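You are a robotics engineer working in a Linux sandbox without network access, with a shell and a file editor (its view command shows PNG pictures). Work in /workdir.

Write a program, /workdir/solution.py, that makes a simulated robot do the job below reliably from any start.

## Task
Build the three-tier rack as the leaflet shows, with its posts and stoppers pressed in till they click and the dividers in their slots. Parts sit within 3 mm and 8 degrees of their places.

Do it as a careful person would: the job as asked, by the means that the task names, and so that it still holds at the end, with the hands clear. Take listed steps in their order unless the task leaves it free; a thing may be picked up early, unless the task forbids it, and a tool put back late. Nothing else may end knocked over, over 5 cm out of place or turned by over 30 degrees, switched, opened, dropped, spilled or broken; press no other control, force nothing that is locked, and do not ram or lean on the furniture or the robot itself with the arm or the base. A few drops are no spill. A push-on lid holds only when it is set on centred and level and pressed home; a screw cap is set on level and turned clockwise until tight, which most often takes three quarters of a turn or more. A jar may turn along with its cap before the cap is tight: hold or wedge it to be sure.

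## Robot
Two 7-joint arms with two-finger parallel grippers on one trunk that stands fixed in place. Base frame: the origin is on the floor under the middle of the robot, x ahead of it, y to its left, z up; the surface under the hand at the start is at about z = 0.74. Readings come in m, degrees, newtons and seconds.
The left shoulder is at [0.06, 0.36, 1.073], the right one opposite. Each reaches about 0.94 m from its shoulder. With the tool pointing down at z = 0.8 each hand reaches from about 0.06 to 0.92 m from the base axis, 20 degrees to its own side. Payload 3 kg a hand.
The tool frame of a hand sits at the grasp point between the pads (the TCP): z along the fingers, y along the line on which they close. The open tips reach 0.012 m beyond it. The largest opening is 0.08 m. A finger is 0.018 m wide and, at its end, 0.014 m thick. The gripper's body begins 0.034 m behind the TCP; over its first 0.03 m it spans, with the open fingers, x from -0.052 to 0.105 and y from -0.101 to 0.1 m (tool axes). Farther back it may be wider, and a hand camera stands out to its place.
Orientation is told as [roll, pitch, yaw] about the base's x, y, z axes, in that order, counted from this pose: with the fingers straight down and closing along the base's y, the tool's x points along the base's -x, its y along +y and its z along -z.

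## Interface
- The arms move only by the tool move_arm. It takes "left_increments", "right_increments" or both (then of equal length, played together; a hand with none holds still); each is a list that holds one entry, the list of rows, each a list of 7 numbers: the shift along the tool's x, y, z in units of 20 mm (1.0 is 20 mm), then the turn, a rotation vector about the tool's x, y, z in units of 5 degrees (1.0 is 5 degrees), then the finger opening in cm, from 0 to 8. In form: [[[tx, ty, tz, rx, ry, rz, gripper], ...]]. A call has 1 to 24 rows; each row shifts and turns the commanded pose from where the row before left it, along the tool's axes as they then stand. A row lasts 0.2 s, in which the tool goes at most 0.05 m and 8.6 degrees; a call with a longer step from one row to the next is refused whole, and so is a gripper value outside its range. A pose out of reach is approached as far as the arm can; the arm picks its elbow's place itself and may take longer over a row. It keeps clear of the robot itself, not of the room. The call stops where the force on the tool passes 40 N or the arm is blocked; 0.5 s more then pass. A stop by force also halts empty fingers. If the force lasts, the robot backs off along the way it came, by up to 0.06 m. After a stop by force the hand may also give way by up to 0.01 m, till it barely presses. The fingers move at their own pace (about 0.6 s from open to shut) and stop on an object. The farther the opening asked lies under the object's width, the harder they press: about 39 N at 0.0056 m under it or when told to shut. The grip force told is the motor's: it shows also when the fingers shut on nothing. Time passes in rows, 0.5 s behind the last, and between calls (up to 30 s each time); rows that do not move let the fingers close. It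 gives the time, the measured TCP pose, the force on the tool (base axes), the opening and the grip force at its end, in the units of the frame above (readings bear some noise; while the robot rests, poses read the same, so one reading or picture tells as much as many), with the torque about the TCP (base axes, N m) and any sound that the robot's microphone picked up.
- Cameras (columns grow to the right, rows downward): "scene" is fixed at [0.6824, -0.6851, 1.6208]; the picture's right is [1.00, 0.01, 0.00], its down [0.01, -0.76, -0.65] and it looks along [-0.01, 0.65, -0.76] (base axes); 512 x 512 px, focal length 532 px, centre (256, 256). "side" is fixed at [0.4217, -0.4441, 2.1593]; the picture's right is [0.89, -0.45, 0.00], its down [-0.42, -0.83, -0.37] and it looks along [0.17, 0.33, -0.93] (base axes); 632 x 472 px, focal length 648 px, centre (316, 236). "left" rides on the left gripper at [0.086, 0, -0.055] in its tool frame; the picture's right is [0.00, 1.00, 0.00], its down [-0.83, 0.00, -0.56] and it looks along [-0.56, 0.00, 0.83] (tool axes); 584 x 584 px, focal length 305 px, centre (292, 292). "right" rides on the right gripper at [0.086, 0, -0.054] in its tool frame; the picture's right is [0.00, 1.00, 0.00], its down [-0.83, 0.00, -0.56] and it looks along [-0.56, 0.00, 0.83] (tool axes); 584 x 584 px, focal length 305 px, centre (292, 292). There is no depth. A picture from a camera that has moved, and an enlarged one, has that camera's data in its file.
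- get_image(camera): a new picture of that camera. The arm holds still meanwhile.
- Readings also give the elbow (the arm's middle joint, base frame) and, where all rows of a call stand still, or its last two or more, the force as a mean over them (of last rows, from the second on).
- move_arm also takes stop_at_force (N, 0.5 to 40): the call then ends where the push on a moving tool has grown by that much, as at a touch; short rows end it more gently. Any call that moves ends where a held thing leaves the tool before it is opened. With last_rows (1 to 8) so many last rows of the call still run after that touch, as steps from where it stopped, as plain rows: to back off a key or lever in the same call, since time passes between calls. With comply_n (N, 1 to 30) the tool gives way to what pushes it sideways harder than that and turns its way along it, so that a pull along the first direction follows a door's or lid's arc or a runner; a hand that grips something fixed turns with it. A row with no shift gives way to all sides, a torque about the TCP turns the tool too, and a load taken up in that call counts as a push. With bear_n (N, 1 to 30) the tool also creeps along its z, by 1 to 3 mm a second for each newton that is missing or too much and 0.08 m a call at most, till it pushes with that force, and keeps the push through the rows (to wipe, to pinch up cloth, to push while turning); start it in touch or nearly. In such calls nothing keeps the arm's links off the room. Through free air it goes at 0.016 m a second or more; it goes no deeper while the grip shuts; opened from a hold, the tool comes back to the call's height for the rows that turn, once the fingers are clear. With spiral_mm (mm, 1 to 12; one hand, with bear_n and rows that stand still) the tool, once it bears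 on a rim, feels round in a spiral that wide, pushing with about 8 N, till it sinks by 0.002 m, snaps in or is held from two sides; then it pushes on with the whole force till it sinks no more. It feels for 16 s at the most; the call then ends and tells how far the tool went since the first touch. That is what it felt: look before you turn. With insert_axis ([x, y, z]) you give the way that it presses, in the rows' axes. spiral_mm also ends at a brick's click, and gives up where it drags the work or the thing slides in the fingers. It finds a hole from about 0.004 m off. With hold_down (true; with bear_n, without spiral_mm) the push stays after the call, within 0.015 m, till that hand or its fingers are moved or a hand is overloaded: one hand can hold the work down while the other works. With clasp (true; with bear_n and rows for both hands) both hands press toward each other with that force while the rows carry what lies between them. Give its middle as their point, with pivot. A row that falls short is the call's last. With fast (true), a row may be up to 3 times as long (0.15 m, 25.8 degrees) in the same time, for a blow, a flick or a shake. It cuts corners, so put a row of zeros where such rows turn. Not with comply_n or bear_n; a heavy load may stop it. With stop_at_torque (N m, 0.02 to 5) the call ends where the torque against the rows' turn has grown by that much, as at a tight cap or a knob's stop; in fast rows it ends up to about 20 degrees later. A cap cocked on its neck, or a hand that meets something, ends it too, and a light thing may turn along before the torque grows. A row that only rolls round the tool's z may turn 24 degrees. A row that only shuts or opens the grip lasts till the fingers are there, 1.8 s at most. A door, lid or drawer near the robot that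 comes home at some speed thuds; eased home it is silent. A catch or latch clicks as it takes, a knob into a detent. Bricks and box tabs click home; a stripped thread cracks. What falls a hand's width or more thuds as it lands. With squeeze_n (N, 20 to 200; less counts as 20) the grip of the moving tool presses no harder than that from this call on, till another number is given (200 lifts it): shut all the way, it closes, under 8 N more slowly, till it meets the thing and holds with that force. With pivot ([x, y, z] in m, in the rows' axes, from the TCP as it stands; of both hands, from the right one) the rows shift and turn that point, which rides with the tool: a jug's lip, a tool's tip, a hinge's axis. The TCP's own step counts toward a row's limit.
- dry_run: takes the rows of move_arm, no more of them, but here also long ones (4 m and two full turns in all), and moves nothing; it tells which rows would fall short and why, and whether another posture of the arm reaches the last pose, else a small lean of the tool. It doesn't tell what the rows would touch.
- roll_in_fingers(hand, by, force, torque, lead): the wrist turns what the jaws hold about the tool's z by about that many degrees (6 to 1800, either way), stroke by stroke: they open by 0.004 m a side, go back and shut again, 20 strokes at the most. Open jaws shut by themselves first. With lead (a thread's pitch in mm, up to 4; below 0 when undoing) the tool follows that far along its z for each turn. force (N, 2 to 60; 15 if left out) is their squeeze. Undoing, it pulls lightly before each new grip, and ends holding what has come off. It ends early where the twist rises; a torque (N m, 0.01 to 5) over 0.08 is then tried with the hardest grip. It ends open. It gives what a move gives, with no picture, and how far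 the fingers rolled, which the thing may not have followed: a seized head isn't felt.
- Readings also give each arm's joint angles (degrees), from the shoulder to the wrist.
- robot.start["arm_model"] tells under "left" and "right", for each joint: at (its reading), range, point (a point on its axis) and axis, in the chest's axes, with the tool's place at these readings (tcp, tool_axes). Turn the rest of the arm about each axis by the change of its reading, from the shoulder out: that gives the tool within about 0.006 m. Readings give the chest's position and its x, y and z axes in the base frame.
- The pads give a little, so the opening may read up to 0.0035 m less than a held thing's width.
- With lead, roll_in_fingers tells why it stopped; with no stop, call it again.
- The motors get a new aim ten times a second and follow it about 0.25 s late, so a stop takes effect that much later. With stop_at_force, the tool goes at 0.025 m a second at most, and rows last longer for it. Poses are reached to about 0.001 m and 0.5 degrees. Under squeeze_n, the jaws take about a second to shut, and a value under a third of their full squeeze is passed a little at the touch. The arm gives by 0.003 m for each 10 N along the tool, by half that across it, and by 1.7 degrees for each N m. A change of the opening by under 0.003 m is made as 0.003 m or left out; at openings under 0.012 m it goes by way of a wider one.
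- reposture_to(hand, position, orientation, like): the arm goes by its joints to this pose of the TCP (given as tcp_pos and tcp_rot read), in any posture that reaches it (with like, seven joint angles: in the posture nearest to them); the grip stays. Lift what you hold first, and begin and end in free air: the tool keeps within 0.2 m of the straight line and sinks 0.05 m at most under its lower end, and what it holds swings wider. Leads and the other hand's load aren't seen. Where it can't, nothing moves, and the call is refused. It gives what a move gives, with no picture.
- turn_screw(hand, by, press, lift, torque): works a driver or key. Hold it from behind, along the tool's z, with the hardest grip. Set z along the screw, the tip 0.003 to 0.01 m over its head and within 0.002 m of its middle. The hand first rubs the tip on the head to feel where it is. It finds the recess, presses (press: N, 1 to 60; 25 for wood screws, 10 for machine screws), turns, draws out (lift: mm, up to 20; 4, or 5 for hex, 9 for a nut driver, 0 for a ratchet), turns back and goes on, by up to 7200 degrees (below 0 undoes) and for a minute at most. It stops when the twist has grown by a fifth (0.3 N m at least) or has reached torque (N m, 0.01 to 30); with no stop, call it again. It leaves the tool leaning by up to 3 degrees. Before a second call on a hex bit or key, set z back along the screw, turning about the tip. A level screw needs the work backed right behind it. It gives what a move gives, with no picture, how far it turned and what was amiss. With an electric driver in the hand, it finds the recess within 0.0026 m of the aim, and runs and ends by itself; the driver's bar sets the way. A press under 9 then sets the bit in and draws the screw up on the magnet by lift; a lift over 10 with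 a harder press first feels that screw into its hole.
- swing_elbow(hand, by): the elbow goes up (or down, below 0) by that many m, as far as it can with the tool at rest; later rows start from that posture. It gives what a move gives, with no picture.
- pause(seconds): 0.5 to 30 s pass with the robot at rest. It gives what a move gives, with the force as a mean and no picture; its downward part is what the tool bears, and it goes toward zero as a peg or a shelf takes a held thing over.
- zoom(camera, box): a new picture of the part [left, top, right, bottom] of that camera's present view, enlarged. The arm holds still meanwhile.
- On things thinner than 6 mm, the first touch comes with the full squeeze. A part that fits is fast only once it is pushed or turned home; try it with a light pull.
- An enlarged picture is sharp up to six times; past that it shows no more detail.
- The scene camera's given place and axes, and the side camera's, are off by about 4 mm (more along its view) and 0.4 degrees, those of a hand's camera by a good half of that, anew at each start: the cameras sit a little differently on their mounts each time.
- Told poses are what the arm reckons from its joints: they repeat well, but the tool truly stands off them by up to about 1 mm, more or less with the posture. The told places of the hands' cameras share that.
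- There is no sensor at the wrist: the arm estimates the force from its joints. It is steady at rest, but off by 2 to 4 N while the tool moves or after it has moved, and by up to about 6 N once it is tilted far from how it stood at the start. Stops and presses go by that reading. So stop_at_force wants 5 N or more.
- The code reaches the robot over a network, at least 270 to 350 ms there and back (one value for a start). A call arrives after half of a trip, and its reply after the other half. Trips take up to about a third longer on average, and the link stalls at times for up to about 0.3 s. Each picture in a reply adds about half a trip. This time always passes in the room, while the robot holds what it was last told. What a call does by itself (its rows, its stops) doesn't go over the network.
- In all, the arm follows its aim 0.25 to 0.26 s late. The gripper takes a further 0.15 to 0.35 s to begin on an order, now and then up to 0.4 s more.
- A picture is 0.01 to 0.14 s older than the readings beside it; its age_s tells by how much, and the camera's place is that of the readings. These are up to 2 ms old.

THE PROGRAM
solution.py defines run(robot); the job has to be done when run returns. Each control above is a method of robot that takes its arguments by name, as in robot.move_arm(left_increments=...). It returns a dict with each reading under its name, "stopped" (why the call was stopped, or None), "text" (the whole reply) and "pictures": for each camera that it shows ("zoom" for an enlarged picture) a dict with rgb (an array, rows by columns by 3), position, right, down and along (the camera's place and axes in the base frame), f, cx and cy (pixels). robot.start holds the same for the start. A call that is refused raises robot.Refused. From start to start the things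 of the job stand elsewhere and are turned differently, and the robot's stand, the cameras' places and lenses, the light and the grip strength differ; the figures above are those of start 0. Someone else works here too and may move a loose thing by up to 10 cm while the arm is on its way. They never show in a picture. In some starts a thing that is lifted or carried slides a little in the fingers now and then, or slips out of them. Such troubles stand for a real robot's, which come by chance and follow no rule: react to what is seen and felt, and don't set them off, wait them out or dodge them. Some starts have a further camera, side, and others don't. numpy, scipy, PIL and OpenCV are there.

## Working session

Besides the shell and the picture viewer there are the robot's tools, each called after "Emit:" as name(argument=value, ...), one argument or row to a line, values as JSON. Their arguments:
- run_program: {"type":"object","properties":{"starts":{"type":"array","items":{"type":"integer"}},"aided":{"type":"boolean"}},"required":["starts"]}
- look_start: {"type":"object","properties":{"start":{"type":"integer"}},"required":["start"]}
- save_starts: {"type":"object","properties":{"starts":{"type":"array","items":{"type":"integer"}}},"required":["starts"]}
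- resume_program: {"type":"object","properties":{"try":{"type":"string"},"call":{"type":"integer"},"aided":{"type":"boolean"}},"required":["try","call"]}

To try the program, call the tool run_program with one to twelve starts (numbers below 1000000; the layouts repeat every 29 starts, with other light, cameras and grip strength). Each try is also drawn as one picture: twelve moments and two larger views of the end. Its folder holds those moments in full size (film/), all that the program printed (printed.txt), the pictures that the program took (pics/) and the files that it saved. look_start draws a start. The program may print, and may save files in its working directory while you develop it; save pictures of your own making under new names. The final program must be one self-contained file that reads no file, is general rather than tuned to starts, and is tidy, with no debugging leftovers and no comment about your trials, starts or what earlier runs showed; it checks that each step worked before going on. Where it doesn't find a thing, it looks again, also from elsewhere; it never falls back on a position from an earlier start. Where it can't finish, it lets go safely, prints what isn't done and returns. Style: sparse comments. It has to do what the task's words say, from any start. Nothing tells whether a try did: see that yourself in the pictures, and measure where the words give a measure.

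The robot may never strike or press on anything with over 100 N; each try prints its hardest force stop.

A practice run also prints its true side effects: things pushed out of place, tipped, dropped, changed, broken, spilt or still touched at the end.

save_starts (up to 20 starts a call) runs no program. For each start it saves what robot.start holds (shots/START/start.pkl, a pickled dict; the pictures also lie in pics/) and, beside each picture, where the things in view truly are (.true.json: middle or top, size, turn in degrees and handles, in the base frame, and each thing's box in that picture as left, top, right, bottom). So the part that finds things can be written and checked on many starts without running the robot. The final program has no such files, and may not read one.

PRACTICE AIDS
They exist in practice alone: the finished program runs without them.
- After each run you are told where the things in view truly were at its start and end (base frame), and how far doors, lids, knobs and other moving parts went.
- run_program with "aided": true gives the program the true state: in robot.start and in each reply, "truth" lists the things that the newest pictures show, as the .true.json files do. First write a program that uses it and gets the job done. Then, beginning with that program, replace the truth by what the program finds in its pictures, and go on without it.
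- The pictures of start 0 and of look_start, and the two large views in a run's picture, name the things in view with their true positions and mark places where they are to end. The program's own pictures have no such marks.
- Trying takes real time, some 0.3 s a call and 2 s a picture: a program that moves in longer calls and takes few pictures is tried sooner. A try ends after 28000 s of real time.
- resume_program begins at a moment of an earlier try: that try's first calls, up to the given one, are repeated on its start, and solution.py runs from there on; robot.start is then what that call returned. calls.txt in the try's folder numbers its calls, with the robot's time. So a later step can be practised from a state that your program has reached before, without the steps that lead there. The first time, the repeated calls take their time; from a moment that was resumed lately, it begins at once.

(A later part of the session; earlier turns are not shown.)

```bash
STEPS = [('divider', 'lavender'), ('post', 'lavender'), ('tray', 'lavender'), ('post', 'pink'), ('tray', 'pink'),
         ('divider', 'teal'), ('stopper', 'teal')]
DEPTH = {'divider': 0.036, 'post': PEG, 'stopper': PEG, 'tray': 0.012}
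WIDTH = {'divider': (0.002, 0.007), 'post': (0.014, 0.021), 'stopper': (0.014, 0.046), 'tray': (0.0012, 0.008)}
VIEWS = [(0, -15), (90, 0), (170, 25)]
PECKS = MM * np.array([(0, 0), (0, 1), (0, -1), (0, 0), (1, 0), (-1, 0), (0, 0), (0, 2), (0, -2)])


class GiveUp(Exception):
    """The job cannot be finished."""


class Worker:
    """Moves the arms about the bench, and takes, sets down and fits single parts."""

    def __init__(self, robot):
        self.arms = self.left, self.right = Arm(robot, 'left'), Arm(robot, 'right')
        self.left.other, self.right.other = self.right, self.left
        self.bench = Bench()

    def room(self, without=None):
        gone = [part for thing in (without, self.left.held, self.right.held) if thing for part in self.bench.stack(thing)]
        return Room(self.bench, [thing for thing in self.bench.things if thing not in gone])

    def way(self, arm, goal, room):
        """The stances up and across to above the goal, and those down to it."""
        level = arm.held is not None and arm.held.kind == 'tray'
        legs = room.route(arm, arm.stance, goal, hand_cloud(arm.opening, arm.held, arm.hold), level)
        parts = [legs[:-1], legs[-1:]] if len(legs) > 1 and legs[-1][0, 2] > goal[2] + 0.04 else [legs]
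        return [sweep(part, 0.03 if arm.held else 0.045) for part in parts]

    def fly(self, arm, way):
        arm.go(way[0])
        arm.raise_elbow(0.1 if arm.miss(arm.parked) < 0.02 and not arm.held else 0.008)
        for path in way[1:]:
            arm.go(np.vstack([arm.stance, path[1:]]))

    def park(self, arm):
        if arm.miss(arm.parked) > 0.02:
            self.fly(arm, self.way(arm, arm.parked, self.room()))

    def travel(self, arm, goal):
        way = self.way(arm, goal, self.room())
        if arm.gap(np.vstack(way)) < 0.02:
            self.park(arm.other)
        self.fly(arm, way)
        if arm.miss(goal) > 0.01:
            raise Trouble(f'the {arm.side} arm falls short')

    def look(self, arm, point, turn, pitch, distance=0.27):
        room, cloud = self.room(), hand_cloud(0.08)
        stance = arm.aimed(point, -arm.sign * turn, pitch, distance, 22)
        stance[2] = max(stance[2], 0.94)
        for _ in range(100):
            if arm.posture(stance)[0][0] > 0.685:
                stance[:2] -= 0.005 * unit(stance[:2] - arm.shoulder[:2])
            elif (room.sunk(room.wide, apply(frames(stance)[0], cloud)) > -LIFT
                  or room.sunk(room.broad, arm.forearm(stance)[0]) > -0.08):
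                stance[2] += 0.01
        arm.opening = 0.08
        self.travel(arm, stance)
        return arm.shot()

    def look_round(self, x, y):
        arm = min((arm for arm in self.arms if not arm.held), key=lambda arm: abs(y - arm.shoulder[1]))
        height = max(self.room().top[cell_of(np.array([x, y]))], BOARD)
        return [self.look(arm, (x, y, height), *view) for view in VIEWS]

    def survey(self):
        bench = self.bench = Bench()
        shots = []
        for x, y in ((0.56, 0.23), (0.66, 0.34), (0.5, 0.14)):
            for arm in self.arms:
                self.travel(arm, np.array([x, arm.sign * y - 0.03, 1.1, 0, 0, 0]))
                shots.append(arm.shot())
            bench.find_trays(shots, 0.15)
            if not bench.missing('tray'):
                break
        else:
            raise Trouble('a tray is not to be seen')
        trays = sorted(bench.things, key=lambda tray: -tray.middle[1])
        for arm, tray in ((self.left, trays[0]), (self.right, trays[2])):
            shots += [self.look(arm, tray.middle - (0.04, 0, 0), *view) for view in VIEWS]
        shots.append(self.look(self.right, trays[1].middle, 170, 25, 0.33))
        drifts = {shot: spread(0.5, 0.04) for shot in shots}
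        fit(shots, bench.scene, [resting(thing) for thing in bench.things], (8, 4, 2), drifts, spread(2.5, 0.25))
        bench.find_standing(shots)
        bench.find_kit()
        if bench.kit is None:
            raise Trouble('the posts and dividers are not to be seen')
        fit(shots, bench.scene, [resting(thing) for thing in bench.things], (4, 2), drifts, spread(2.5, 0.25))
        bench.find_leaflet(shots)
        bench.find_table(shots)
        bench.find_stoppers(shots)
        note_bench(bench)  #D
        self.search(bench.doubts)

    def search(self, spots):
        """Looks round these spots, and then over the whole table, till every part is found."""
        bench, shots, visited = self.bench, [], []
        spots = list(spots) + [apply(bench.kit.pose, (x, y, 0))[:2] for x in (0.06, 0.24) for y in (0.25, -0.25)]
        while spots and len(visited) < 9 and any(bench.missing(kind) for kind in COUNTS):
            spot = spots.pop(0)
            if all(np.linalg.norm(np.subtract(spot, other)) > 0.06 for other in visited):
                note('search', np.array(spot), {kind: bench.missing(kind) for kind in COUNTS})  #D
                visited.append(spot)
                shots += self.look_round(*spot)
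                dump(f'search{_LOG["pic"]:03d}_{len(visited)}', self, shots[-3:])  #D
                bench.doubts = []
                known = list(bench.things)  #D
                bench.find_trays(shots)
                bench.find_strays(shots)
                bench.find_stoppers(shots)
                note_picture('search', shots[-3:], [t for t in bench.things if t not in known], bench.scene)  #D
                for t in bench.things: note('   found', t, t.middle, 'lean', round(lean(t.pose))) if t not in known else None  #D
                spots = bench.doubts[:len(visited) % 2] + spots

    def lose(self, thing):
        for part in self.bench.stack(thing):
            self.bench.things.remove(part)
        self.search([thing.middle[:2]])

    def confirm(self, arm, thing):
        shot = arm.shot()
        there = self.bench.confirm([shot], thing)
        note_picture(f'at_{thing.kind}', [shot], [thing], self.bench.scene)  #D
        if not there:
            if self.bench.load(thing):
                self.bench.find_rack(self.look_round(*thing.middle[:2]), thing)
            else:
                self.lose(thing)
            raise Trouble(f'the {thing} is not where it was')

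    def choose(self, things, ways, goals, before=None, after=None):
        """The best plan for taking one of these things to one of these goals, if there is any."""
        before, best = before or self.room(), None
        for thing in things:
            later = after or (self.room(thing) if thing.kind == 'tray' else before)
            for arm in self.arms:
                best = planned(arm, thing, ways, goals, before, later, limit=best.cost if best else np.inf) or best
        return best

    def pick(self, plan):
        arm, thing = plan.arm, plan.thing
        note(f'pick {thing} at', thing.middle, arm.side, f'cost {plan.cost:.2f}', st(plan.pick))  #D
        above = 0.06 if thing.kind == 'tray' else 0.045
        for _ in range(3):
            arm.opening = 0.05 if thing.upright and thing.kind not in RADIUS else 0.08
            self.travel(arm, self.hover(arm, plan.pick, above))
            self.confirm(arm, thing)
            plan = planned(arm, thing, plan.ways, plan.goals, self.room(), self.room(thing), plan.pick)
            if plan is None:
                raise Trouble(f'the {thing} does not lie as it seemed')
            if arm.miss(self.hover(arm, plan.pick, above)) < 0.015:
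                break
        note('   grip', st(plan.pick), f'{plan.opening:.3f} cost {plan.cost:.2f}')  #D
        thing.failed.append(plan.pick)
        arm.opening = plan.opening
        self.travel(arm, raised(arm.stance, -0.003))
        self.travel(arm, raised(plan.pick, above - 0.003))
        arm.settle(raised(plan.pick, above - 0.012))
        if arm.line(plan.pick, 0.005, stop_at_force=10) and arm.miss(plan.pick) > 4 * MM:
            raise Trouble(f'the fingers met something on the way to the {thing}')
        edgewise = thing.kind == 'divider' and not thing.upright
        if edgewise:
            arm.lower(0.003, 6, 0.001)
            arm.ease()
        arm.grip(0.0)
        narrowest, widest = (0.033, 0.043) if edgewise else WIDTH[thing.kind]
        if not narrowest < arm.width < widest:
            raise Trouble(f'the fingers missed the {thing}')
        thing.failed.clear()
        arm.origin = thing.pose
        aside = apply(inverse(arm.tool), plan.pick[:3]) * (1, 0, 1)
        if thing.kind in RADIUS and not thing.upright and arm.width < 0.024:
            thing.pose = squared(thing, plan.pick[3])
        self.bench.move(thing, arm.tool @ pose(aside) @ inverse(frames(plan.pick)[0]) @ thing.pose)
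        arm.take(thing, plan.opening)
        arm.go(paced([arm.stance, raised(arm.stance, 0.03)], 0.008))
        return arm

    def hover(self, arm, pick, height):
        """The stance above a grip at which the fingers can stand open."""
        room = self.room()
        tips = apply(frames(pick)[0], finger_cloud(arm.opening))
        return raised(pick, max(height, room.sunk(room.snug, tips) + 0.005))

    def watch(self, arm, point):
        """Brings the free hand to where its camera sees the other hand's work from the side."""
        helper, room = arm.other, self.room()
        helper.opening = 0.08
        stances = [helper.aimed(point, yaw, slope - 56, distance) for yaw in range(0, 360, 15)
                   for slope in (20, 30, 40) for distance in (0.26, 0.32, 0.4)]
        stances = np.vstack([helper.stance, helper.unwound(np.array(stances))])
        cameras = frames(stances) @ helper.mount
        sight = point - cameras[:, :3, 3]
        distance = np.linalg.norm(sight, axis=1)
        costs = (0.5 * helper.strain(stances) + 4 * distance + 4 * (1 - np.abs(unit(sight) @ arm.tool[:3, 1]))
                 + np.minimum(np.abs(stances - helper.stance) @ LIKENESS / 6, 0.5)
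                 + 5 * arm.hides(point + 0.012 * np.vstack([np.eye(3), -np.eye(3)]), cameras[:, :3, 3]))
        costs[(unit(sight) * cameras[:, :3, 2]).sum(1) < 0.95] = np.inf
        for k in np.argsort(costs)[:np.isfinite(costs).sum()]:
            if (helper.gap(stances[k]) > 0.03 and room.in_sight(cameras[k, :3, 3], point)
                    and room.sunk(room.wide, apply(frames(stances[k])[0], hand_cloud(0.08))) < -LIFT
                    and room.sunk(room.broad, helper.forearm(stances[k])[0]) < -0.08):
                way = self.way(helper, stances[k], room)
                if helper.gap(np.vstack(way)) > 0.01:
                    note(f'   watch {k} cost {costs[k]:.2f}', st(stances[k]))  #D
                    if k:
                        self.fly(helper, way)
                    return True
        note('   no watch')  #D
        return False

    def inspect(self, arm, tier, point, watched):
        """Measures how the held part lies in the fingers, and where the tier stands."""
        thing, bench = arm.held, self.bench
        shots = [arm.shot()]
        if watched:
            shots.append(arm.other.shot(point, 0.16 if thing.kind in RADIUS else 0.3))
        groups = [Loose([thing], arm.tool, spread((4, 0.6, 4), (1.5, 8, 2))),
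                  Loose(bench.stack(tier), tier.pose, spread((4, 4, 0), (0, 0, 2)))]
        former = tier.pose
        before = thing.pose  #D
        dump(f'insp{_LOG["pic"] + 1:03d}', self, shots)  #D
        drifts = {shot: spread(1.5, 0.2) for shot in shots}
        quality = fit(shots, bench.scene, groups, (10, 6, 3, 2, 2), drifts, faint=True)
        note('   inspect', [(str(t), q[0], round(q[1], 2)) for t, q in quality.items()][:2], 'held', twist(inverse(arm.tool) @ thing.pose @ inverse(before) @ arm.tool), 'tier', twist(inverse(former) @ tier.pose), 'drift', *[twist(sh.drift) for sh in shots])  #D
        note_picture(f'insp_{thing.kind}', shots, list(quality), bench.scene, True)  #D
        if quality[tier][1] < 0.35:
            bench.move(tier, former)
            bench.find_rack(self.look_round(*tier.middle[:2]), tier)
            raise Trouble(f'the {tier} is not where it was')
        if quality[thing][1] < 0.25:
            raise Trouble(f'the {thing} does not lie in the fingers as expected')
        arm.take(thing, arm.clearance)

    def aim(self, arm, goals):
        _, stance, goal = setting(arm, arm.hold, arm.clearance, goals, self.room(), arm.stance[3])
        if goal is None:
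            raise Trouble(f'the {arm.held} cannot be set down as it is held')
        note('   aim', st(stance))  #D
        return stance, goal

    def lay(self, arm, goals):
        """Sets the held part down on the table."""
        thing = arm.held
        stance, goal = self.aim(arm, goals)
        self.travel(arm, raised(stance, 0.025))
        arm.settle(raised(stance, 0.018))
        arm.line(raised(stance, -0.003), 0.003, stop_at_force=7)
        arm.ease()
        arm.release(arm.clearance)
        self.bench.move(thing, goal)
        arm.go(paced([arm.stance, raised(arm.stance, 0.035)], 0.01))
        self.travel(arm, raised(stance, 0.05))
        arm.opening = 0.08
        self.travel(arm, raised(stance, 0.06))
        self.confirm(arm, thing)

    def pass_over(self, giver, goals):
        """The other hand takes a divider by its faces from the hand that holds it by its edges."""
        taker, thing = giver.other, giver.held
        meeting = handover(giver, goals, self.room())
        if meeting is None:
            raise Trouble('the divider cannot be passed to the other hand')
        mine, its, hold = meeting
        self.park(taker)
        self.travel(giver, mine)
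        taker.opening = 0.05
        self.fly(taker, self.way(taker, backed(its, 0.16), self.room()))
        taker.settle(backed(its, 0.05))
        thing.pose = giver.tool @ inverse(frames(mine)[0]) @ frames(its)[0] @ hold
        shots = [taker.shot(), giver.shot()]
        group = Loose([thing], giver.tool, spread((4, 1, 3), (3, 6, 2)))
        before = thing.pose  #D
        share = fit(shots, self.bench.scene, [group], (8, 4, 2), {shot: spread(1, 0.2) for shot in shots})[thing][1]
        note('   pass', round(share, 2), twist(inverse(before) @ thing.pose))  #D
        note_picture('pass', shots, [thing], self.bench.scene)  #D
        giver.take(thing, 0.056)
        its = stance_of(thing.pose @ inverse(hold), its[3])
        taker.opening = 0.02
        try:
            taker.settle(backed(its, 0.03))
            if share < 0.3 or taker.line(its, 0.005, stop_at_force=10) and taker.miss(its) > 4 * MM:
                raise Trouble('the other hand does not get to the divider')
            giver.held = None
            taker.grip(0.0)
            if WIDTH['divider'][0] < taker.width < WIDTH['divider'][1]:
                taker.take(thing, 0.02)
                taker.origin = giver.origin
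                giver.release(0.056)
            else:
                taker.release(0.02)
                giver.held = thing
                raise Trouble('the other hand missed the divider')
        finally:
            free = giver if taker.held or taker.dropped else taker
            free.line(backed(free.stance, 0.16))
            self.park(free)
        return taker

    def place(self, arm, goals, tier):
        """Fits the held part to its seat on a tier of the rack."""
        thing = arm.held
        first, goal = self.aim(arm, goals)
        seat, depth = inverse(tier.pose) @ goal, DEPTH[thing.kind]

        def stance(height, offset=(0, 0)):
            return stance_of(tier.pose @ seat @ pose((*offset, height)) @ inverse(arm.hold), first[3])

        def height():
            return thing.pose[2, 3] - (tier.pose @ seat)[2, 3]

        self.travel(arm, stance(depth + LIFT))
        point = goal[:3, 3] + UP * (depth + LIFT)
        watched = self.watch(arm, point)
        for offset in PECKS:
            for _ in range(0 if offset.any() else 3):
                if arm.miss(stance(depth + LIFT)) > 5 * MM:
                    arm.settle(stance(depth + LIFT))
                self.inspect(arm, tier, point, watched)
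                if arm.miss(stance(depth + LIFT)) < 5 * MM:
                    break
            arm.settle(stance(depth + 0.005, offset))
            arm.line(stance(-0.005, offset), 0.0025, stop_at_force=7)
            note(f'   down to {height() * 1000:.1f} mm, aside', mm(thing.pose[:2, 3] - (tier.pose @ seat)[:2, 3]))  #D
            if arm.clicked or height() < 3.5 * MM:
                break
            arm.go(paced([arm.stance, raised(arm.stance, depth + 0.007 - height())], 0.008))
        else:
            raise Trouble(f'the {thing} does not go into its place')
        if thing.kind in RADIUS:
            for force in (16, 24, 32):
                if not arm.clicked:
                    arm.lower(0.004 + force * 0.6 * MM, force, 0.0012)
            note(f'   pressed to {height() * 1000:.1f} mm, clicked', arm.clicked)  #D
            if not arm.clicked:
                raise Trouble(f'the {thing} does not click')
        arm.ease()
        arm.release(arm.clearance)
        thing.pose, thing.tray = tier.pose @ seat, tier
        arm.go(paced([arm.stance, raised(arm.stance, 0.045)], 0.012))
        if thing.kind not in RADIUS:
            shots = [arm.other.shot(point, 0.3) if watched else arm.shot()]
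            if not self.seated(shots, thing) and not self.seated(self.look_round(*thing.middle[:2]), thing):
                self.lose(thing)
                raise Trouble(f'the {thing} does not sit in its place')

    def seated(self, shots, thing):
        """Whether the pictures show a part on its seat."""
        tier, seat, middle = thing.tray, thing.pose, thing.middle
        groups = [Loose([thing], seat, spread(2, 1.5)), Loose([tier], tier.pose, spread(0, 0))]
        drifts = {shot: spread(3, 0.3) for shot in shots}
        seen, share = fit(shots, self.bench.scene, groups, (6, 3, 2), drifts, faint=True)[thing]
        note('   seated', thing, seen, round(share, 2), twist(inverse(seat) @ thing.pose))  #D
        note_picture(f'done_{thing.kind}', shots, [thing, tier], self.bench.scene, True)  #D
        shift, turn = np.linalg.norm(thing.middle - middle), Rotation.from_matrix(thing.pose[:3, :3] @ seat[:3, :3].T)
        thing.pose = seat
        return seen > 10 and share > 0.4 and shift < 2.6 * MM and turn.magnitude() < 4 * DEG


class Job(Worker):
    """Decides what goes where and when."""

    site = None

    def effort(self, frame):
        """How hard the sockets of a base standing here are to reach, infinite unless all are over the board."""
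        sockets = apply(frame, [seat[:3, 3] for seat in PEGS])[:, :2]
        if lean(frame) > 2 or frame[2, 3] > BOARD + 4 * MM or any(self.bench.ground(x, y) != BOARD for x, y in sockets):
            return np.inf
        reach = np.min([np.linalg.norm(sockets - arm.shoulder[:2], axis=1) for arm in self.arms], axis=0)
        return ((np.maximum(reach - 0.76, 0) / 0.08) ** 2).sum()

    def covered(self, frame):
        local = [apply(inverse(frame), stopper.middle) for stopper in self.bench.loose('stopper')]
        return [stopper for stopper, (x, y, _) in zip(self.bench.loose('stopper'), local)
                if abs(x) < 0.135 and abs(y) < 0.105]

    def choose_site(self):
        bench = self.bench
        base = bench.tray(TRAYS[0])
        room = Room(bench, [thing for thing in bench.things if thing not in bench.stack(base) + bench.loose('stopper')])
        stuck = [stopper for stopper in bench.loose('stopper') if self.choose([stopper], seizes, None) is None]

        def blocked(frame):
            trays = [Thing('tray', '', frame)]
            near = Room(bench, [thing for thing in bench.things if thing not in bench.stack(base)] + trays)
            return 4 * sum(self.choose([stopper], seizes, None, near) is None for stopper in stuck)

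        sites = []
        for x, y in itertools.product((0.1125, 0.125, 0.14, 0.16), np.arange(-0.08, 0.09, 0.02)):
            frame = bench.kit.pose @ flat(x, y, 0, 90)
            outline = apply(frame, CLOUDS['tray']) * (1, 1, 0) + UP * BOARD
            if room.sunk(room.snug, outline) < MM and not set(stuck) & set(self.covered(frame)):
                cramped = room.sunk(room.wide, outline) > 0.02
                sites.append((self.effort(frame) + 1.5 + 0.7 * len(self.covered(frame)) + cramped + 3 * abs(y), frame))
        best = self.effort(base.pose) + 4 * len(stuck), base.pose
        for cost, frame in sorted(sites, key=lambda site: site[0]):
            if cost < best[0]:
                best = min(best, (cost + (blocked(frame) if stuck else 0), frame), key=lambda site: site[0])
        note('site', round(self.effort(base.pose), 2), len(stuck), round(best[0], 2), best[1][:2, 3])  #D
        return best[1]

    def finished(self, parts):
        """The room as it will be when only these parts are left to fit."""
        top = self.site @ flat(0, 0, 2 * TIER)
        rack = [Thing('tray', '', top)] + [Thing('divider', '', top @ seat) for seat in SEATS['divider']]
        return Room(self.bench, rack + parts)

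    def spots(self, thing, later):
        """Level places where a small part may lie from now on, the roomiest first."""
        top, kit = np.maximum(self.room(thing).top, later.top), self.bench.kit.pose
        size = 0.02 if thing.kind == 'stopper' else 0.04
        even = (cv2.dilate(top, disc(size + 0.002)) - top < MM) & (top - cv2.erode(top, disc(0.7 * size)) < MM)
        even &= (top < HOLDER + MM) & (cv2.erode(self.bench.bare.astype(np.uint8), disc(0.014)) > 0)
        grid = np.array(list(itertools.product(np.arange(-0.06, 0.23, 0.005), np.arange(-0.35, 0.355, 0.005), [0])))
        holes = POST_HOLES + STOPPER_HOLES + [(x + along, y) for x, y in DIVIDER_HOLES for along in np.arange(-6, 7) / 100]
        solid = np.linalg.norm(grid[:, None, :2] - np.array(holes), axis=2).min(1) > 0.021
        spots = apply(kit, grid[solid])
        spots[:, 2] = top[cell_of(spots)]
        spots = spots[even[cell_of(spots)]]
        around = sum(cv2.blur(top, (size, size)) for size in (41, 161))[cell_of(spots)] - 1.5 * spots[:, 2]
        chosen = []
        for spot in spots[np.argsort(around + 0.1 * spots[:, 0])]:
            if all(np.linalg.norm(spot - other) > 0.06 for other in chosen):
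                chosen.append(spot)
        return [spot + UP * (RADIUS.get(thing.kind, 0) + MM) for spot in chosen[:14]]

    def relay(self, things, sockets, later, below=np.inf):
        """Lays one of these round parts where it goes better to one of the sockets, if that can be done."""
        kind, goals = things[0].kind, []
        if self.choose(things, seizes, None) is None:
            return False
        for spot, bearing in itertools.product(self.spots(things[0], later), range(-20, 340, 90)):
            ghost = [lying(kind, spot, bearing)]
            onward = self.choose(ghost, grips, sockets, later, later)
            cost = min(onward.cost, 7) if onward else 8 if self.choose(ghost, seizes, None, later) else np.inf
            goals += [(lying(kind, spot, bearing + turn).pose, 2 * cost + abs(turn) / 60)
                      for turn in (-30, 0, 30) if cost < below]
        plan = self.choose(things, seizes, goals) if goals else None
        note('relay', kind, len(goals), sorted(round(float(c) / 2, 1) for _, c in goals[1::3])[:8], plan and round(plan.cost, 1))  #D
        if plan:
            self.lay(self.pick(plan), goals)
        return plan is not None

    def clear_stoppers(self):
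        """Moves away the stoppers that the rack would cover or make hard to take."""
        base, stoppers = self.bench.tray(TRAYS[0]), self.bench.loose('stopper')
        sockets = [goal for seat in PEGS for goal in alike('stopper', self.site @ flat(0, 0, 2 * TIER) @ seat)]
        for stopper in stoppers:
            later = self.choose([stopper], seizes, None, self.finished(stoppers))
            needed = later is None or self.site is not base.pose and stopper in self.covered(self.site)
            if not needed and later.cost > 2.5:
                now = self.choose([stopper], seizes, None)
                needed = now is not None and now.cost < later.cost - 1
            if needed:
                self.relay([stopper], sockets, self.finished([other for other in stoppers if other is not stopper]))

    def set_base(self):
        base = self.bench.tray(TRAYS[0])
        self.site = self.choose_site()
        self.clear_stoppers()
        if self.site is not base.pose and not self.covered(self.site):
            plan = self.choose([base], grips, alike('tray', self.site))
            if plan:
                self.lay(self.pick(plan), plan.goals)

    def open_seats(self, kind, tier):
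        """The poses of the seats that are still empty, the farthest first."""
        seats = [tier.pose @ seat for seat in SEATS[kind]]
        return sorted((seat for seat in seats if all(np.linalg.norm(part.pose[:3, 3] - seat[:3, 3]) > 0.01
                                                     for part in self.bench.load(tier))), key=lambda seat: -seat[0, 3])

    def fetch(self, kind, tier, goals):
        """Takes up a part in such a way that it can go to one of the goals."""
        things = self.bench.loose(kind)
        if kind == 'tray':
            things = [thing for thing in things if TRAYS.index(thing.colour) == TRAYS.index(tier.colour) + 1]
        if not things:
            self.search([])
            raise Trouble(f'a {kind} is not to be found')
        fallen = [thing for thing in things if not thing.upright and kind != 'stopper']
        plan = self.choose(fallen, seizes, None) if kind == 'divider' else None
        if plan:
            return self.pick(plan)
        for group in (fallen, things):
            group = [thing for thing in group if thing.upright or kind != 'divider']
            for _ in range(4 * bool(group)):
                plan = self.choose(group, grips, goals)
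                loose = [thing for thing in group if not thing.upright and kind in RADIUS]
                if plan and (plan.cost < 4.5 or plan.thing.upright) or not loose:
                    break
                later = self.room(loose[0] if len(loose) == 1 else None)
                if not self.relay(loose, goals, later, plan.cost - 1 if plan else np.inf):
                    break
            else:
                plan = self.choose(group, grips, goals)
            if plan:
                return self.pick(plan)
        raise Trouble(f'no {kind} can be brought to its place')

    def fill(self, kind, colour):
        """Fits one more part of a kind to the tier of this colour."""
        bench = self.bench
        base, tier = bench.tray(TRAYS[0]), bench.tray(colour)
        if tier is None or base is None:
            self.search([])
            raise Trouble(f'the {colour} tray is not to be found')
        arm = next((arm for arm in self.arms if arm.held), None)
        if arm and arm.held is not base and arm.held.kind == kind:
            note('   still holding')  #D
        else:
            if arm:
                self.put_back(arm)
            if all(part.kind == 'divider' for part in bench.load(base)):
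                self.set_base()
            self.site, arm = base.pose, None
            if kind != 'stopper':
                self.clear_stoppers()
        seats = self.open_seats(kind, tier)
        note('STEP', kind, colour, seats[0][:3, 3])  #D
        goals = [goal for k, seat in enumerate(seats) for goal in alike(kind, seat, 0 if kind == 'stopper' else 3 * k)]
        arm = arm or self.fetch(kind, tier, goals)
        if kind == 'divider' and arm.width > 0.02:
            arm = self.pass_over(arm, goals)
        self.place(arm, goals, tier)

    def put_back(self, arm):
        """Sets the held part down where it came from, in its holder, or else on a free spot."""
        thing = arm.held
        goals = [(arm.origin, 0.0)]
        goals += [goal for hole in self.bench.free_holes(thing.kind) for goal in alike(thing.kind, hole, 2)]
        lowest = thing.middle[2] - apply(thing.pose, CLOUDS[thing.kind])[:, 2].min() - RADIUS.get(thing.kind, 0)
        goals += [(pose(spot + UP * lowest - thing.middle) @ thing.pose, 20) for spot in self.spots(thing, self.room())]
        self.lay(arm, goals)

    def recover(self, afresh):
        """Lifts the hands clear and finds what was dropped. Puts back what is held if the step is to begin afresh."""
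        for arm in self.arms:
            if not arm.held and arm.opening < 0.01:
                arm.release(min(max(arm.clearance, arm.width + 0.012), 0.08))
            room = self.room()
            depth = room.sunk(room.wide, apply(arm.tool, hand_cloud(arm.opening, arm.held, arm.hold))) + LIFT
            if depth > 0:
                arm.follow(paced([arm.stance, raised(arm.stance, min(depth, 0.04))], 0.01))
        for arm in self.arms:
            thing, arm.dropped = arm.dropped, None
            if thing:
                self.lose(thing)
            if arm.held and afresh:
                self.put_back(arm)

    def persist(self, step, *arguments):
        for attempt in range(9):
            try:
                if attempt:
                    self.recover(attempt % 3 == 0)
                return step(*arguments)
            except Trouble as trouble:
                reason = trouble
                print(f'Trying again, as {trouble}.')
                note('TROUBLE', trouble)  #D
        raise GiveUp(reason)

    def unfinished(self):
        return [(kind, colour) for kind, colour in STEPS
                if self.bench.tray(colour) is None or self.open_seats(kind, self.bench.tray(colour))]

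    def build(self):
        if not self.bench.things:  #D
            self.persist(self.survey)  #D
        while self.unfinished():
            dump(f'job{self.left.time:04.0f}', self)  #D
            self.persist(self.fill, *self.unfinished()[0])

    def withdraw(self):
        for _ in range(3):
            try:
                self.recover(True)
                for arm in self.arms:
                    self.park(arm)
                return
            except Trouble as trouble:
                print(f'While clearing up, {trouble}.')


def run(robot):
    job = resumed(robot) or Job(robot)  #D
    try:
        job.build()
        print('The rack is built.')
    except GiveUp as reason:
        print(f'The rack is not finished, as {reason}.')
        note('GIVEUP', reason)  #D
    job.withdraw()
E
python3 - <<'E'
def sub(f,a,b,n=1):
    s=open(f).read(); assert s.count(a)>=1,(f,a); assert n!=1 or s.count(a)==1,(f,a,s.count(a)); open(f,'w').write(s.replace(a,b))
f='/workdir/src/40_arm.py'
sub(f,'''    def take(self, thing):
        self.held, self.hold, self.clicked = thing, inverse(self.tool) @ thing.pose, False
''','''    def take(self, thing, clearance):
        """Notes how a thing is held, and the opening that lets it go."""
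        self.held, self.hold, self.clearance, self.clicked = thing, inverse(self.tool) @ thing.pose, clearance, False
''')
sub(f,"self.hold = self.dropped = None","self.hold = self.origin = self.dropped = None")
sub(f,"        self.opening = 0.08\n","        self.opening, self.clearance = 0.08, 0.02\n")
sub(f,"        self.width = reply[f'{self.side}_grip_width']\n","        self.width = reply[f'{self.side}_grip_width']\n        self.time = reply['t']  #D\n")
f='/workdir/src/15_dev.py'
s=open(f).read(); s=s[:s.index('def note_state')]
s+='''import pickle as _pk, os as _os, glob as _glob  #D
def dump(name, job, shots=()):  #D
    class P(_pk.Pickler):  #D
        def persistent_id(self, o):  #D
            if o is job.left.robot: return 'robot'  #D
            if isinstance(o, type) or callable(o) and hasattr(o, '__code__'):  #D
                if getattr(o, '__module__', 0) == dump.__module__ and globals().get(o.__name__) is o: return o.__name__  #D
    slim = []  #D
    for s in shots:  #D
        c = Shot.__new__(Shot); c.__dict__.update(s.__dict__); c.maps = {}; c.rgb = np.clip(s.rgb + .5, 0, 255).astype(np.uint8); slim.append(c)  #D
    with open(name + '.pkl', 'wb') as f: P(f).dump((job, slim))  #D
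def undump(path, robot=None):  #D
    class U(_pk.Unpickler):  #D
        def persistent_load(self, k): return robot if k == 'robot' else globals()[k]  #D
    job, shots = U(open(path, 'rb')).load()  #D
    for s in shots: s.rgb = s.rgb.astype(np.float32)  #D
    return job, shots  #D
def resumed(robot):  #D
    if robot.start['t'] < 1: return None  #D
    path = min(_glob.glob(RESUME + '/job*.pkl'), key=lambda p: abs(int(p[-8:-4]) - robot.start['t']))  #D
    note('resumed', path, robot.start['t'])  #D
    job = undump(path, robot)[0]  #D
    for arm in job.arms: arm.read(robot.start)  #D
    return job  #D
_SP = {'rng': None, 'hold': None, 'left': None, 'count': 0}  #D
def spoil(arm, rows, options):  #D
    if not DROPS or not arm.held or options or arm.other.opening == 0: return  #D
    if _SP['rng'] is None: _SP['rng'] = np.random.default_rng(int(abs(arm.robot.start['right_tcp_pos'][0]) * 1e4) + SEED)  #D
    if _SP['hold'] is not arm.origin:  #D
        _SP['hold'] = arm.origin; r = _SP['rng']  #D
        _SP['left'] = int(r.integers(4, 24)) if r.random() < DROPS.get(arm.held.kind, 0) and _SP['count'] < DROPS['most'] else None  #D
    if _SP['left'] is not None:  #D
        k = _SP['left']; _SP['left'] -= len(rows)  #D
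        if k < len(rows):  #D
            _SP['left'] = None; _SP['count'] += 1; note('SPOIL', arm.held); tail = len(rows) - k  #D
            rows[k + 1:] = [r for r in rows[k + 1:k + 4]] + [[0.0] * 7 for _ in range(4)]  #D
            for r in rows[k:k + 4]: r[6] = min(arm.width * 100 + 1.2, 8)  #D
            del rows[24 * (k // 24 + 1):]  #D
            arm.spoilt = True  #D
DROPS, SEED, RESUME = {}, 0, ''  #D
'''
open(f,'w').write(s)
E
./build.sh
```

```text
1934 solution.py
```

```bash
cd /workdir && ls && cat build.sh && wc -l src/* && cat src/10_geometry* src/15_dev*
```

```text
build.sh
dev.py
lib0.py
mont.py
pics
probe1.py
probe2.py
probe3.py
probe4.py
probe5.py
runs
shots
solution.py
src
start0
t1.py
t_col.py
t_dbg.py
t_dbg2.py
t_faint.py
t_find.py
t_fit.py
t_fix.py
t_leaf.py
t_map.py
t_miss.py
t_plan.py
t_res.py
t_shape.py
t_slot.py
t_stop.py
t_z.py
tab.py
vis.py
#!/bin/sh
# build.sh [final]
cd /workdir
if [ "$1" = final ]; then cat src/*.py | grep -v '  #D$' > solution.py; else cat src/*.py > solution.py; fi
python3 -c "import ast;ast.parse(open('solution.py').read())" && wc -l solution.py
  158 src/10_geometry.py
   68 src/15_dev.py
  273 src/20_vision.py
  327 src/30_bench.py
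  271 src/40_arm.py
  236 src/50_planning.py
  601 src/60_job.py
 1934 total
"""Builds the three-tier rack: finds the parts with the hand cameras, plans each grasp and checks each step."""
import itertools
from dataclasses import dataclass

import cv2
import numpy as np
from scipy import ndimage
from scipy.spatial import ConvexHull
from scipy.spatial.transform import Rotation

MM = 0.001
DEG = np.pi / 180
UP = np.array([0.0, 0.0, 1.0])
DOWN = np.diag([-1.0, 1.0, -1.0])

TABLE = 0.740
BOARD = 0.749
HOLDER = 0.7645
TRAY_HEIGHT = 0.040
TIER = 0.105
PEG = 0.014
SOCKETS = [(x, y) for x in (-0.099, 0.099) for y in (-0.069, 0.069)]
SLOTS = (-0.031, 0.031)
TRAYS = ('lavender', 'pink', 'teal')


def pose(place=(0, 0, 0), turn=None):
    result = np.eye(4)
    result[:3, 3] = place
    if turn is not None:
        result[:3, :3] = turn
    return result


def spin(vector):
    return Rotation.from_rotvec(vector).as_matrix()


def flat(x, y, z, yaw=0.0):
    return pose((x, y, z), spin(UP * yaw * DEG))


def inverse(frame):
    return pose(-frame[:3, :3].T @ frame[:3, 3], frame[:3, :3].T)


def apply(frame, points):
    return np.asarray(points, float) @ frame[:3, :3].T + frame[:3, 3]


def unit(vector):
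    return vector / np.maximum(np.linalg.norm(vector, axis=-1, keepdims=True), 1e-12)


def square(vectors, to):
    return unit(vectors - (vectors * to).sum(-1, keepdims=True) * to)


def wrap(angle, period=360):
    return (angle + period / 2) % period - period / 2


def heading(vector):
    return np.arctan2(vector[..., 1], vector[..., 0]) / DEG


def lean(frame):
    return np.arccos(np.clip(frame[2, 2], -1, 1)) / DEG


class Solid:
    """A convex piece."""

    def __init__(self, points):
        self.points = np.array(points, float)
        self.planes = np.unique(ConvexHull(self.points).equations.round(7), axis=0)
        self.middle = self.points.mean(0)
        self.radius = np.linalg.norm(self.points - self.middle, axis=1).max()

    def entry(self, origin, rays):
        """How far each ray goes before it enters the piece, infinite where it misses."""
        result = np.full(len(rays), np.inf)
        offset = self.middle - origin
        near = np.flatnonzero(offset @ offset - (rays @ offset) ** 2 < self.radius ** 2)
        if len(near):
            rate = rays[near] @ self.planes[:, :3].T
            gap = self.planes[:, :3] @ origin + self.planes[:, 3]
            reach = -gap / np.where(np.abs(rate) < 1e-9, 1e-9, rate)
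            enter = np.where(rate < 0, reach, -np.inf).max(1)
            leave = np.where(rate >= 0, reach, np.inf).min(1)
            result[near] = np.where((enter < leave) & (enter > 0), enter, np.inf)
        return result

    def cloud(self, spacing):
        low, high = self.points.min(0), self.points.max(0)
        axes = [np.linspace(a, b, int(np.ceil((b - a) / spacing)) + 1) for a, b in zip(low, high)]
        grid = np.stack(np.meshgrid(*axes), -1).reshape(-1, 3)
        depth = (grid @ self.planes[:, :3].T + self.planes[:, 3]).max(1)
        return np.vstack([self.points[::1 + len(self.points) // 40], grid[(depth < 1e-5) & (depth > -0.6 * spacing)]])


def block(xs, ys, zs):
    return Solid(np.array(list(itertools.product(xs, ys, zs))) * MM)


def turned(profile, x=0.0, y=0.0):
    """A lathed piece from (height, radius) pairs in mm."""
    angles = np.arange(32) * np.pi / 16
    return Solid([(x + r * MM * np.cos(a), y + r * MM * np.sin(a), z * MM) for z, r in profile for a in angles])


def wall(along, across, side):
    corners = [(end * (along - inset), side * (across - inset - thick), z) for end in (-1, 1) for thick in (0, 3)
               for inset, z in ((0.9, 1.5), (0, 40.2))]
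    return Solid(np.array(corners)[:, [0, 1, 2] if along > across else [1, 0, 2]] * MM)


SHAPES = {
    'tray': [block((-89, 89), (-59, 59), (1, 4))]
            + [wall(*size, side) for size in ((93, 63), (63, 93)) for side in (-1, 1)]
            + [turned([(0, 10.5), (40, 10.5)], x, y) for x, y in SOCKETS],
    'divider': [Solid([np.array([a * (59.5 - cut), b * (1.9 - cut), 20 + c * (19 + cut)]) * MM
                       for a, b, c in itertools.product((-1, 1), repeat=3) for cut in (0, 1)])],
    'post': [turned([(0, 5), (1.5, 6), (14, 6)]), turned([(14, 9), (79, 9)]), turned([(79, 5), (88, 5), (91, 3)])],
    'stopper': [turned([(0, 5), (1.5, 6), (14, 6)]), turned([(14, 9), (17, 11), (28, 11), (33, 7)])],
}


class Thing:
    """A part of the kit. Its frame lies at its underside, or at the tip of its lower peg."""

    def __init__(self, kind, colour, frame):
        self.kind, self.colour, self.pose = kind, colour, frame
        self.solids = SHAPES[kind]
        self.tray = None
        self.failed = []

    @property
    def middle(self):
        return apply(self.pose, UP * {'post': 0.0455, 'stopper': 0.0225}.get(self.kind, 0.02))

    @property
    def upright(self):
        return lean(self.pose) < 40

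    def __str__(self):
        return f'{self.colour} {self.kind}'


PALM = [block((-20, 20), (-101, 101), (-110, -34)), block((-52, -20), (-17, 17), (-85, -46))]
WRIST = [block((75, 110), (-13, 13), (-84, -50)), block((20, 100), (-13, 13), (-105, -70)),
         turned([(-270, 48), (-110, 48)]), turned([(-160, 30), (-116, 30)], -0.043, 0.043)]


def fingers(opening):
    return [Solid([(x * MM, side * (opening / 2 + y * MM), z * MM) for x in (-9, 9)
                   for y, z in ((0, 12), (12, 12), (14.5, 9), (14.5, -7), (26, -22), (26, -34), (0, -34))])
            for side in (-1, 1)]
import time as _time  #D
_LOG = {'file': None, 'pic': 0}  #D
np.set_printoptions(precision=4, suppress=True, linewidth=200)  #D
def note(*words):  #D
    if _LOG['file'] is None: _LOG['file'] = open('log.txt', 'w')  #D
    print(*words, file=_LOG['file'], flush=True)  #D
def mm(v): return np.round(np.asarray(v) * 1000, 1).tolist()  #D
def st(s): return '(' + ' '.join(f'{v:.4f}' for v in s[:3]) + ' ' + ' '.join(f'{v:.1f}' for v in s[3:]) + ')'  #D
def note_reply(arm, reply, target, options):  #D
    heard = [l for l in reply['text'].split('\n') if not l.startswith(('left', 'right', 't:', 'chest', 'stopped'))]  #D
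    m = stance_of(arm.tool, target[3])  #D
    note(f"      t{reply['t']:.0f} {arm.side[0]}", st(m), 'err', mm(m[:3] - target[:3]), np.round(m[3:] - target[3:], 1).tolist(), 'F', arm.force.tolist(), 'w', arm.width, 'q', np.rint(arm.joints).astype(int).tolist(), options or '', (reply['stopped'] or '')[:110], ' '.join(heard)[:200])  #D
def note_picture(name, shots, things, scene, faint=False):  #D
    from PIL import Image  #D
    ims = []  #D
    for sh in shots:  #D
        im = np.clip(sh.rgb, 0, 255).astype(np.uint8).copy()  #D
        for t in things:  #D
            px = sh.outline(t, scene, faint and t.colour == 'white')[1]; off = sh.edges(t, scene, 2 * MM, faint)[2]  #D
            for q, o in zip(px, off): cv2.circle(im, tuple(int(round((v - .5) * 8)) for v in q), 7, (0, 255, 0) if np.isfinite(o) else (255, 0, 0), -1, cv2.LINE_AA, 3)  #D
        ims.append(cv2.resize(im, (584, 584)))  #D
    _LOG['pic'] += 1  #D
    Image.fromarray(np.hstack(ims)).save(f"v{_LOG['pic']:03d}_{name}.jpg", quality=88)  #D
    note(f"   picture v{_LOG['pic']:03d}_{name}")  #D
def twist(T): return mm(T[:3, 3]) + np.round(Rotation.from_matrix(T[:3, :3]).as_rotvec(degrees=True), 1).tolist()  #D
def note_bench(b):  #D
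    note('bench', {k: len(b.loose(k)) for k in ('tray', 'post', 'divider', 'stopper')}, 'kit', b.kit.pose[:2, 3], 'leaflet', b.leaflet and b.leaflet.pose[:2, 3], 'doubts', len(b.doubts))  #D
    for t in b.loose('tray') + b.loose('stopper'): note('   ', t, t.middle, 'lean', round(lean(t.pose)), 'head', round(heading(t.pose[:3, 0] if t.kind == 'tray' else -t.pose[:3, 2]), 1))  #D
import pickle as _pk, os as _os, glob as _glob  #D
def dump(name, job, shots=()):  #D
    class P(_pk.Pickler):  #D
        def persistent_id(self, o):  #D
            if o is job.left.robot: return 'robot'  #D
            if isinstance(o, type) or callable(o) and hasattr(o, '__code__'):  #D
                if getattr(o, '__module__', 0) == dump.__module__ and globals().get(o.__name__) is o: return o.__name__  #D
    slim = []  #D
    for s in shots:  #D
        c = Shot.__new__(Shot); c.__dict__.update(s.__dict__); c.maps = {}; c.rgb = np.clip(s.rgb + .5, 0, 255).astype(np.uint8); slim.append(c)  #D
    with open(name + '.pkl', 'wb') as f: P(f).dump((job, slim))  #D
def undump(path, robot=None):  #D
    class U(_pk.Unpickler):  #D
        def persistent_load(self, k): return robot if k == 'robot' else globals()[k]  #D
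    job, shots = U(open(path, 'rb')).load()  #D
    for s in shots: s.rgb = s.rgb.astype(np.float32)  #D
    return job, shots  #D
def resumed(robot):  #D
    if robot.start['t'] < 1: return None  #D
    path = min(_glob.glob(RESUME + '/job*.pkl'), key=lambda p: abs(int(p[-8:-4]) - robot.start['t']))  #D
    note('resumed', path, robot.start['t'])  #D
    job = undump(path, robot)[0]  #D
    for arm in job.arms: arm.read(robot.start)  #D
    return job  #D
_SP = {'rng': None, 'hold': None, 'left': None, 'count': 0}  #D
def spoil(arm, rows, options):  #D
    if not DROPS or not arm.held or options or arm.other.opening == 0: return  #D
    if _SP['rng'] is None: _SP['rng'] = np.random.default_rng(int(abs(arm.robot.start['right_tcp_pos'][0]) * 1e4) + SEED)  #D
    if _SP['hold'] is not arm.origin:  #D
        _SP['hold'] = arm.origin; r = _SP['rng']  #D
        _SP['left'] = int(r.integers(4, 24)) if r.random() < DROPS.get(arm.held.kind, 0) and _SP['count'] < DROPS['most'] else None  #D
    if _SP['left'] is not None:  #D
        k = _SP['left']; _SP['left'] -= len(rows)  #D
        if k < len(rows):  #D
            _SP['left'] = None; _SP['count'] += 1; note('SPOIL', arm.held); tail = len(rows) - k  #D
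            rows[k + 1:] = [r for r in rows[k + 1:k + 4]] + [[0.0] * 7 for _ in range(4)]  #D
            for r in rows[k:k + 4]: r[6] = min(arm.width * 100 + 1.2, 8)  #D
            del rows[24 * (k // 24 + 1):]  #D
            arm.spoilt = True  #D
DROPS, SEED, RESUME = {}, 0, ''  #D
```

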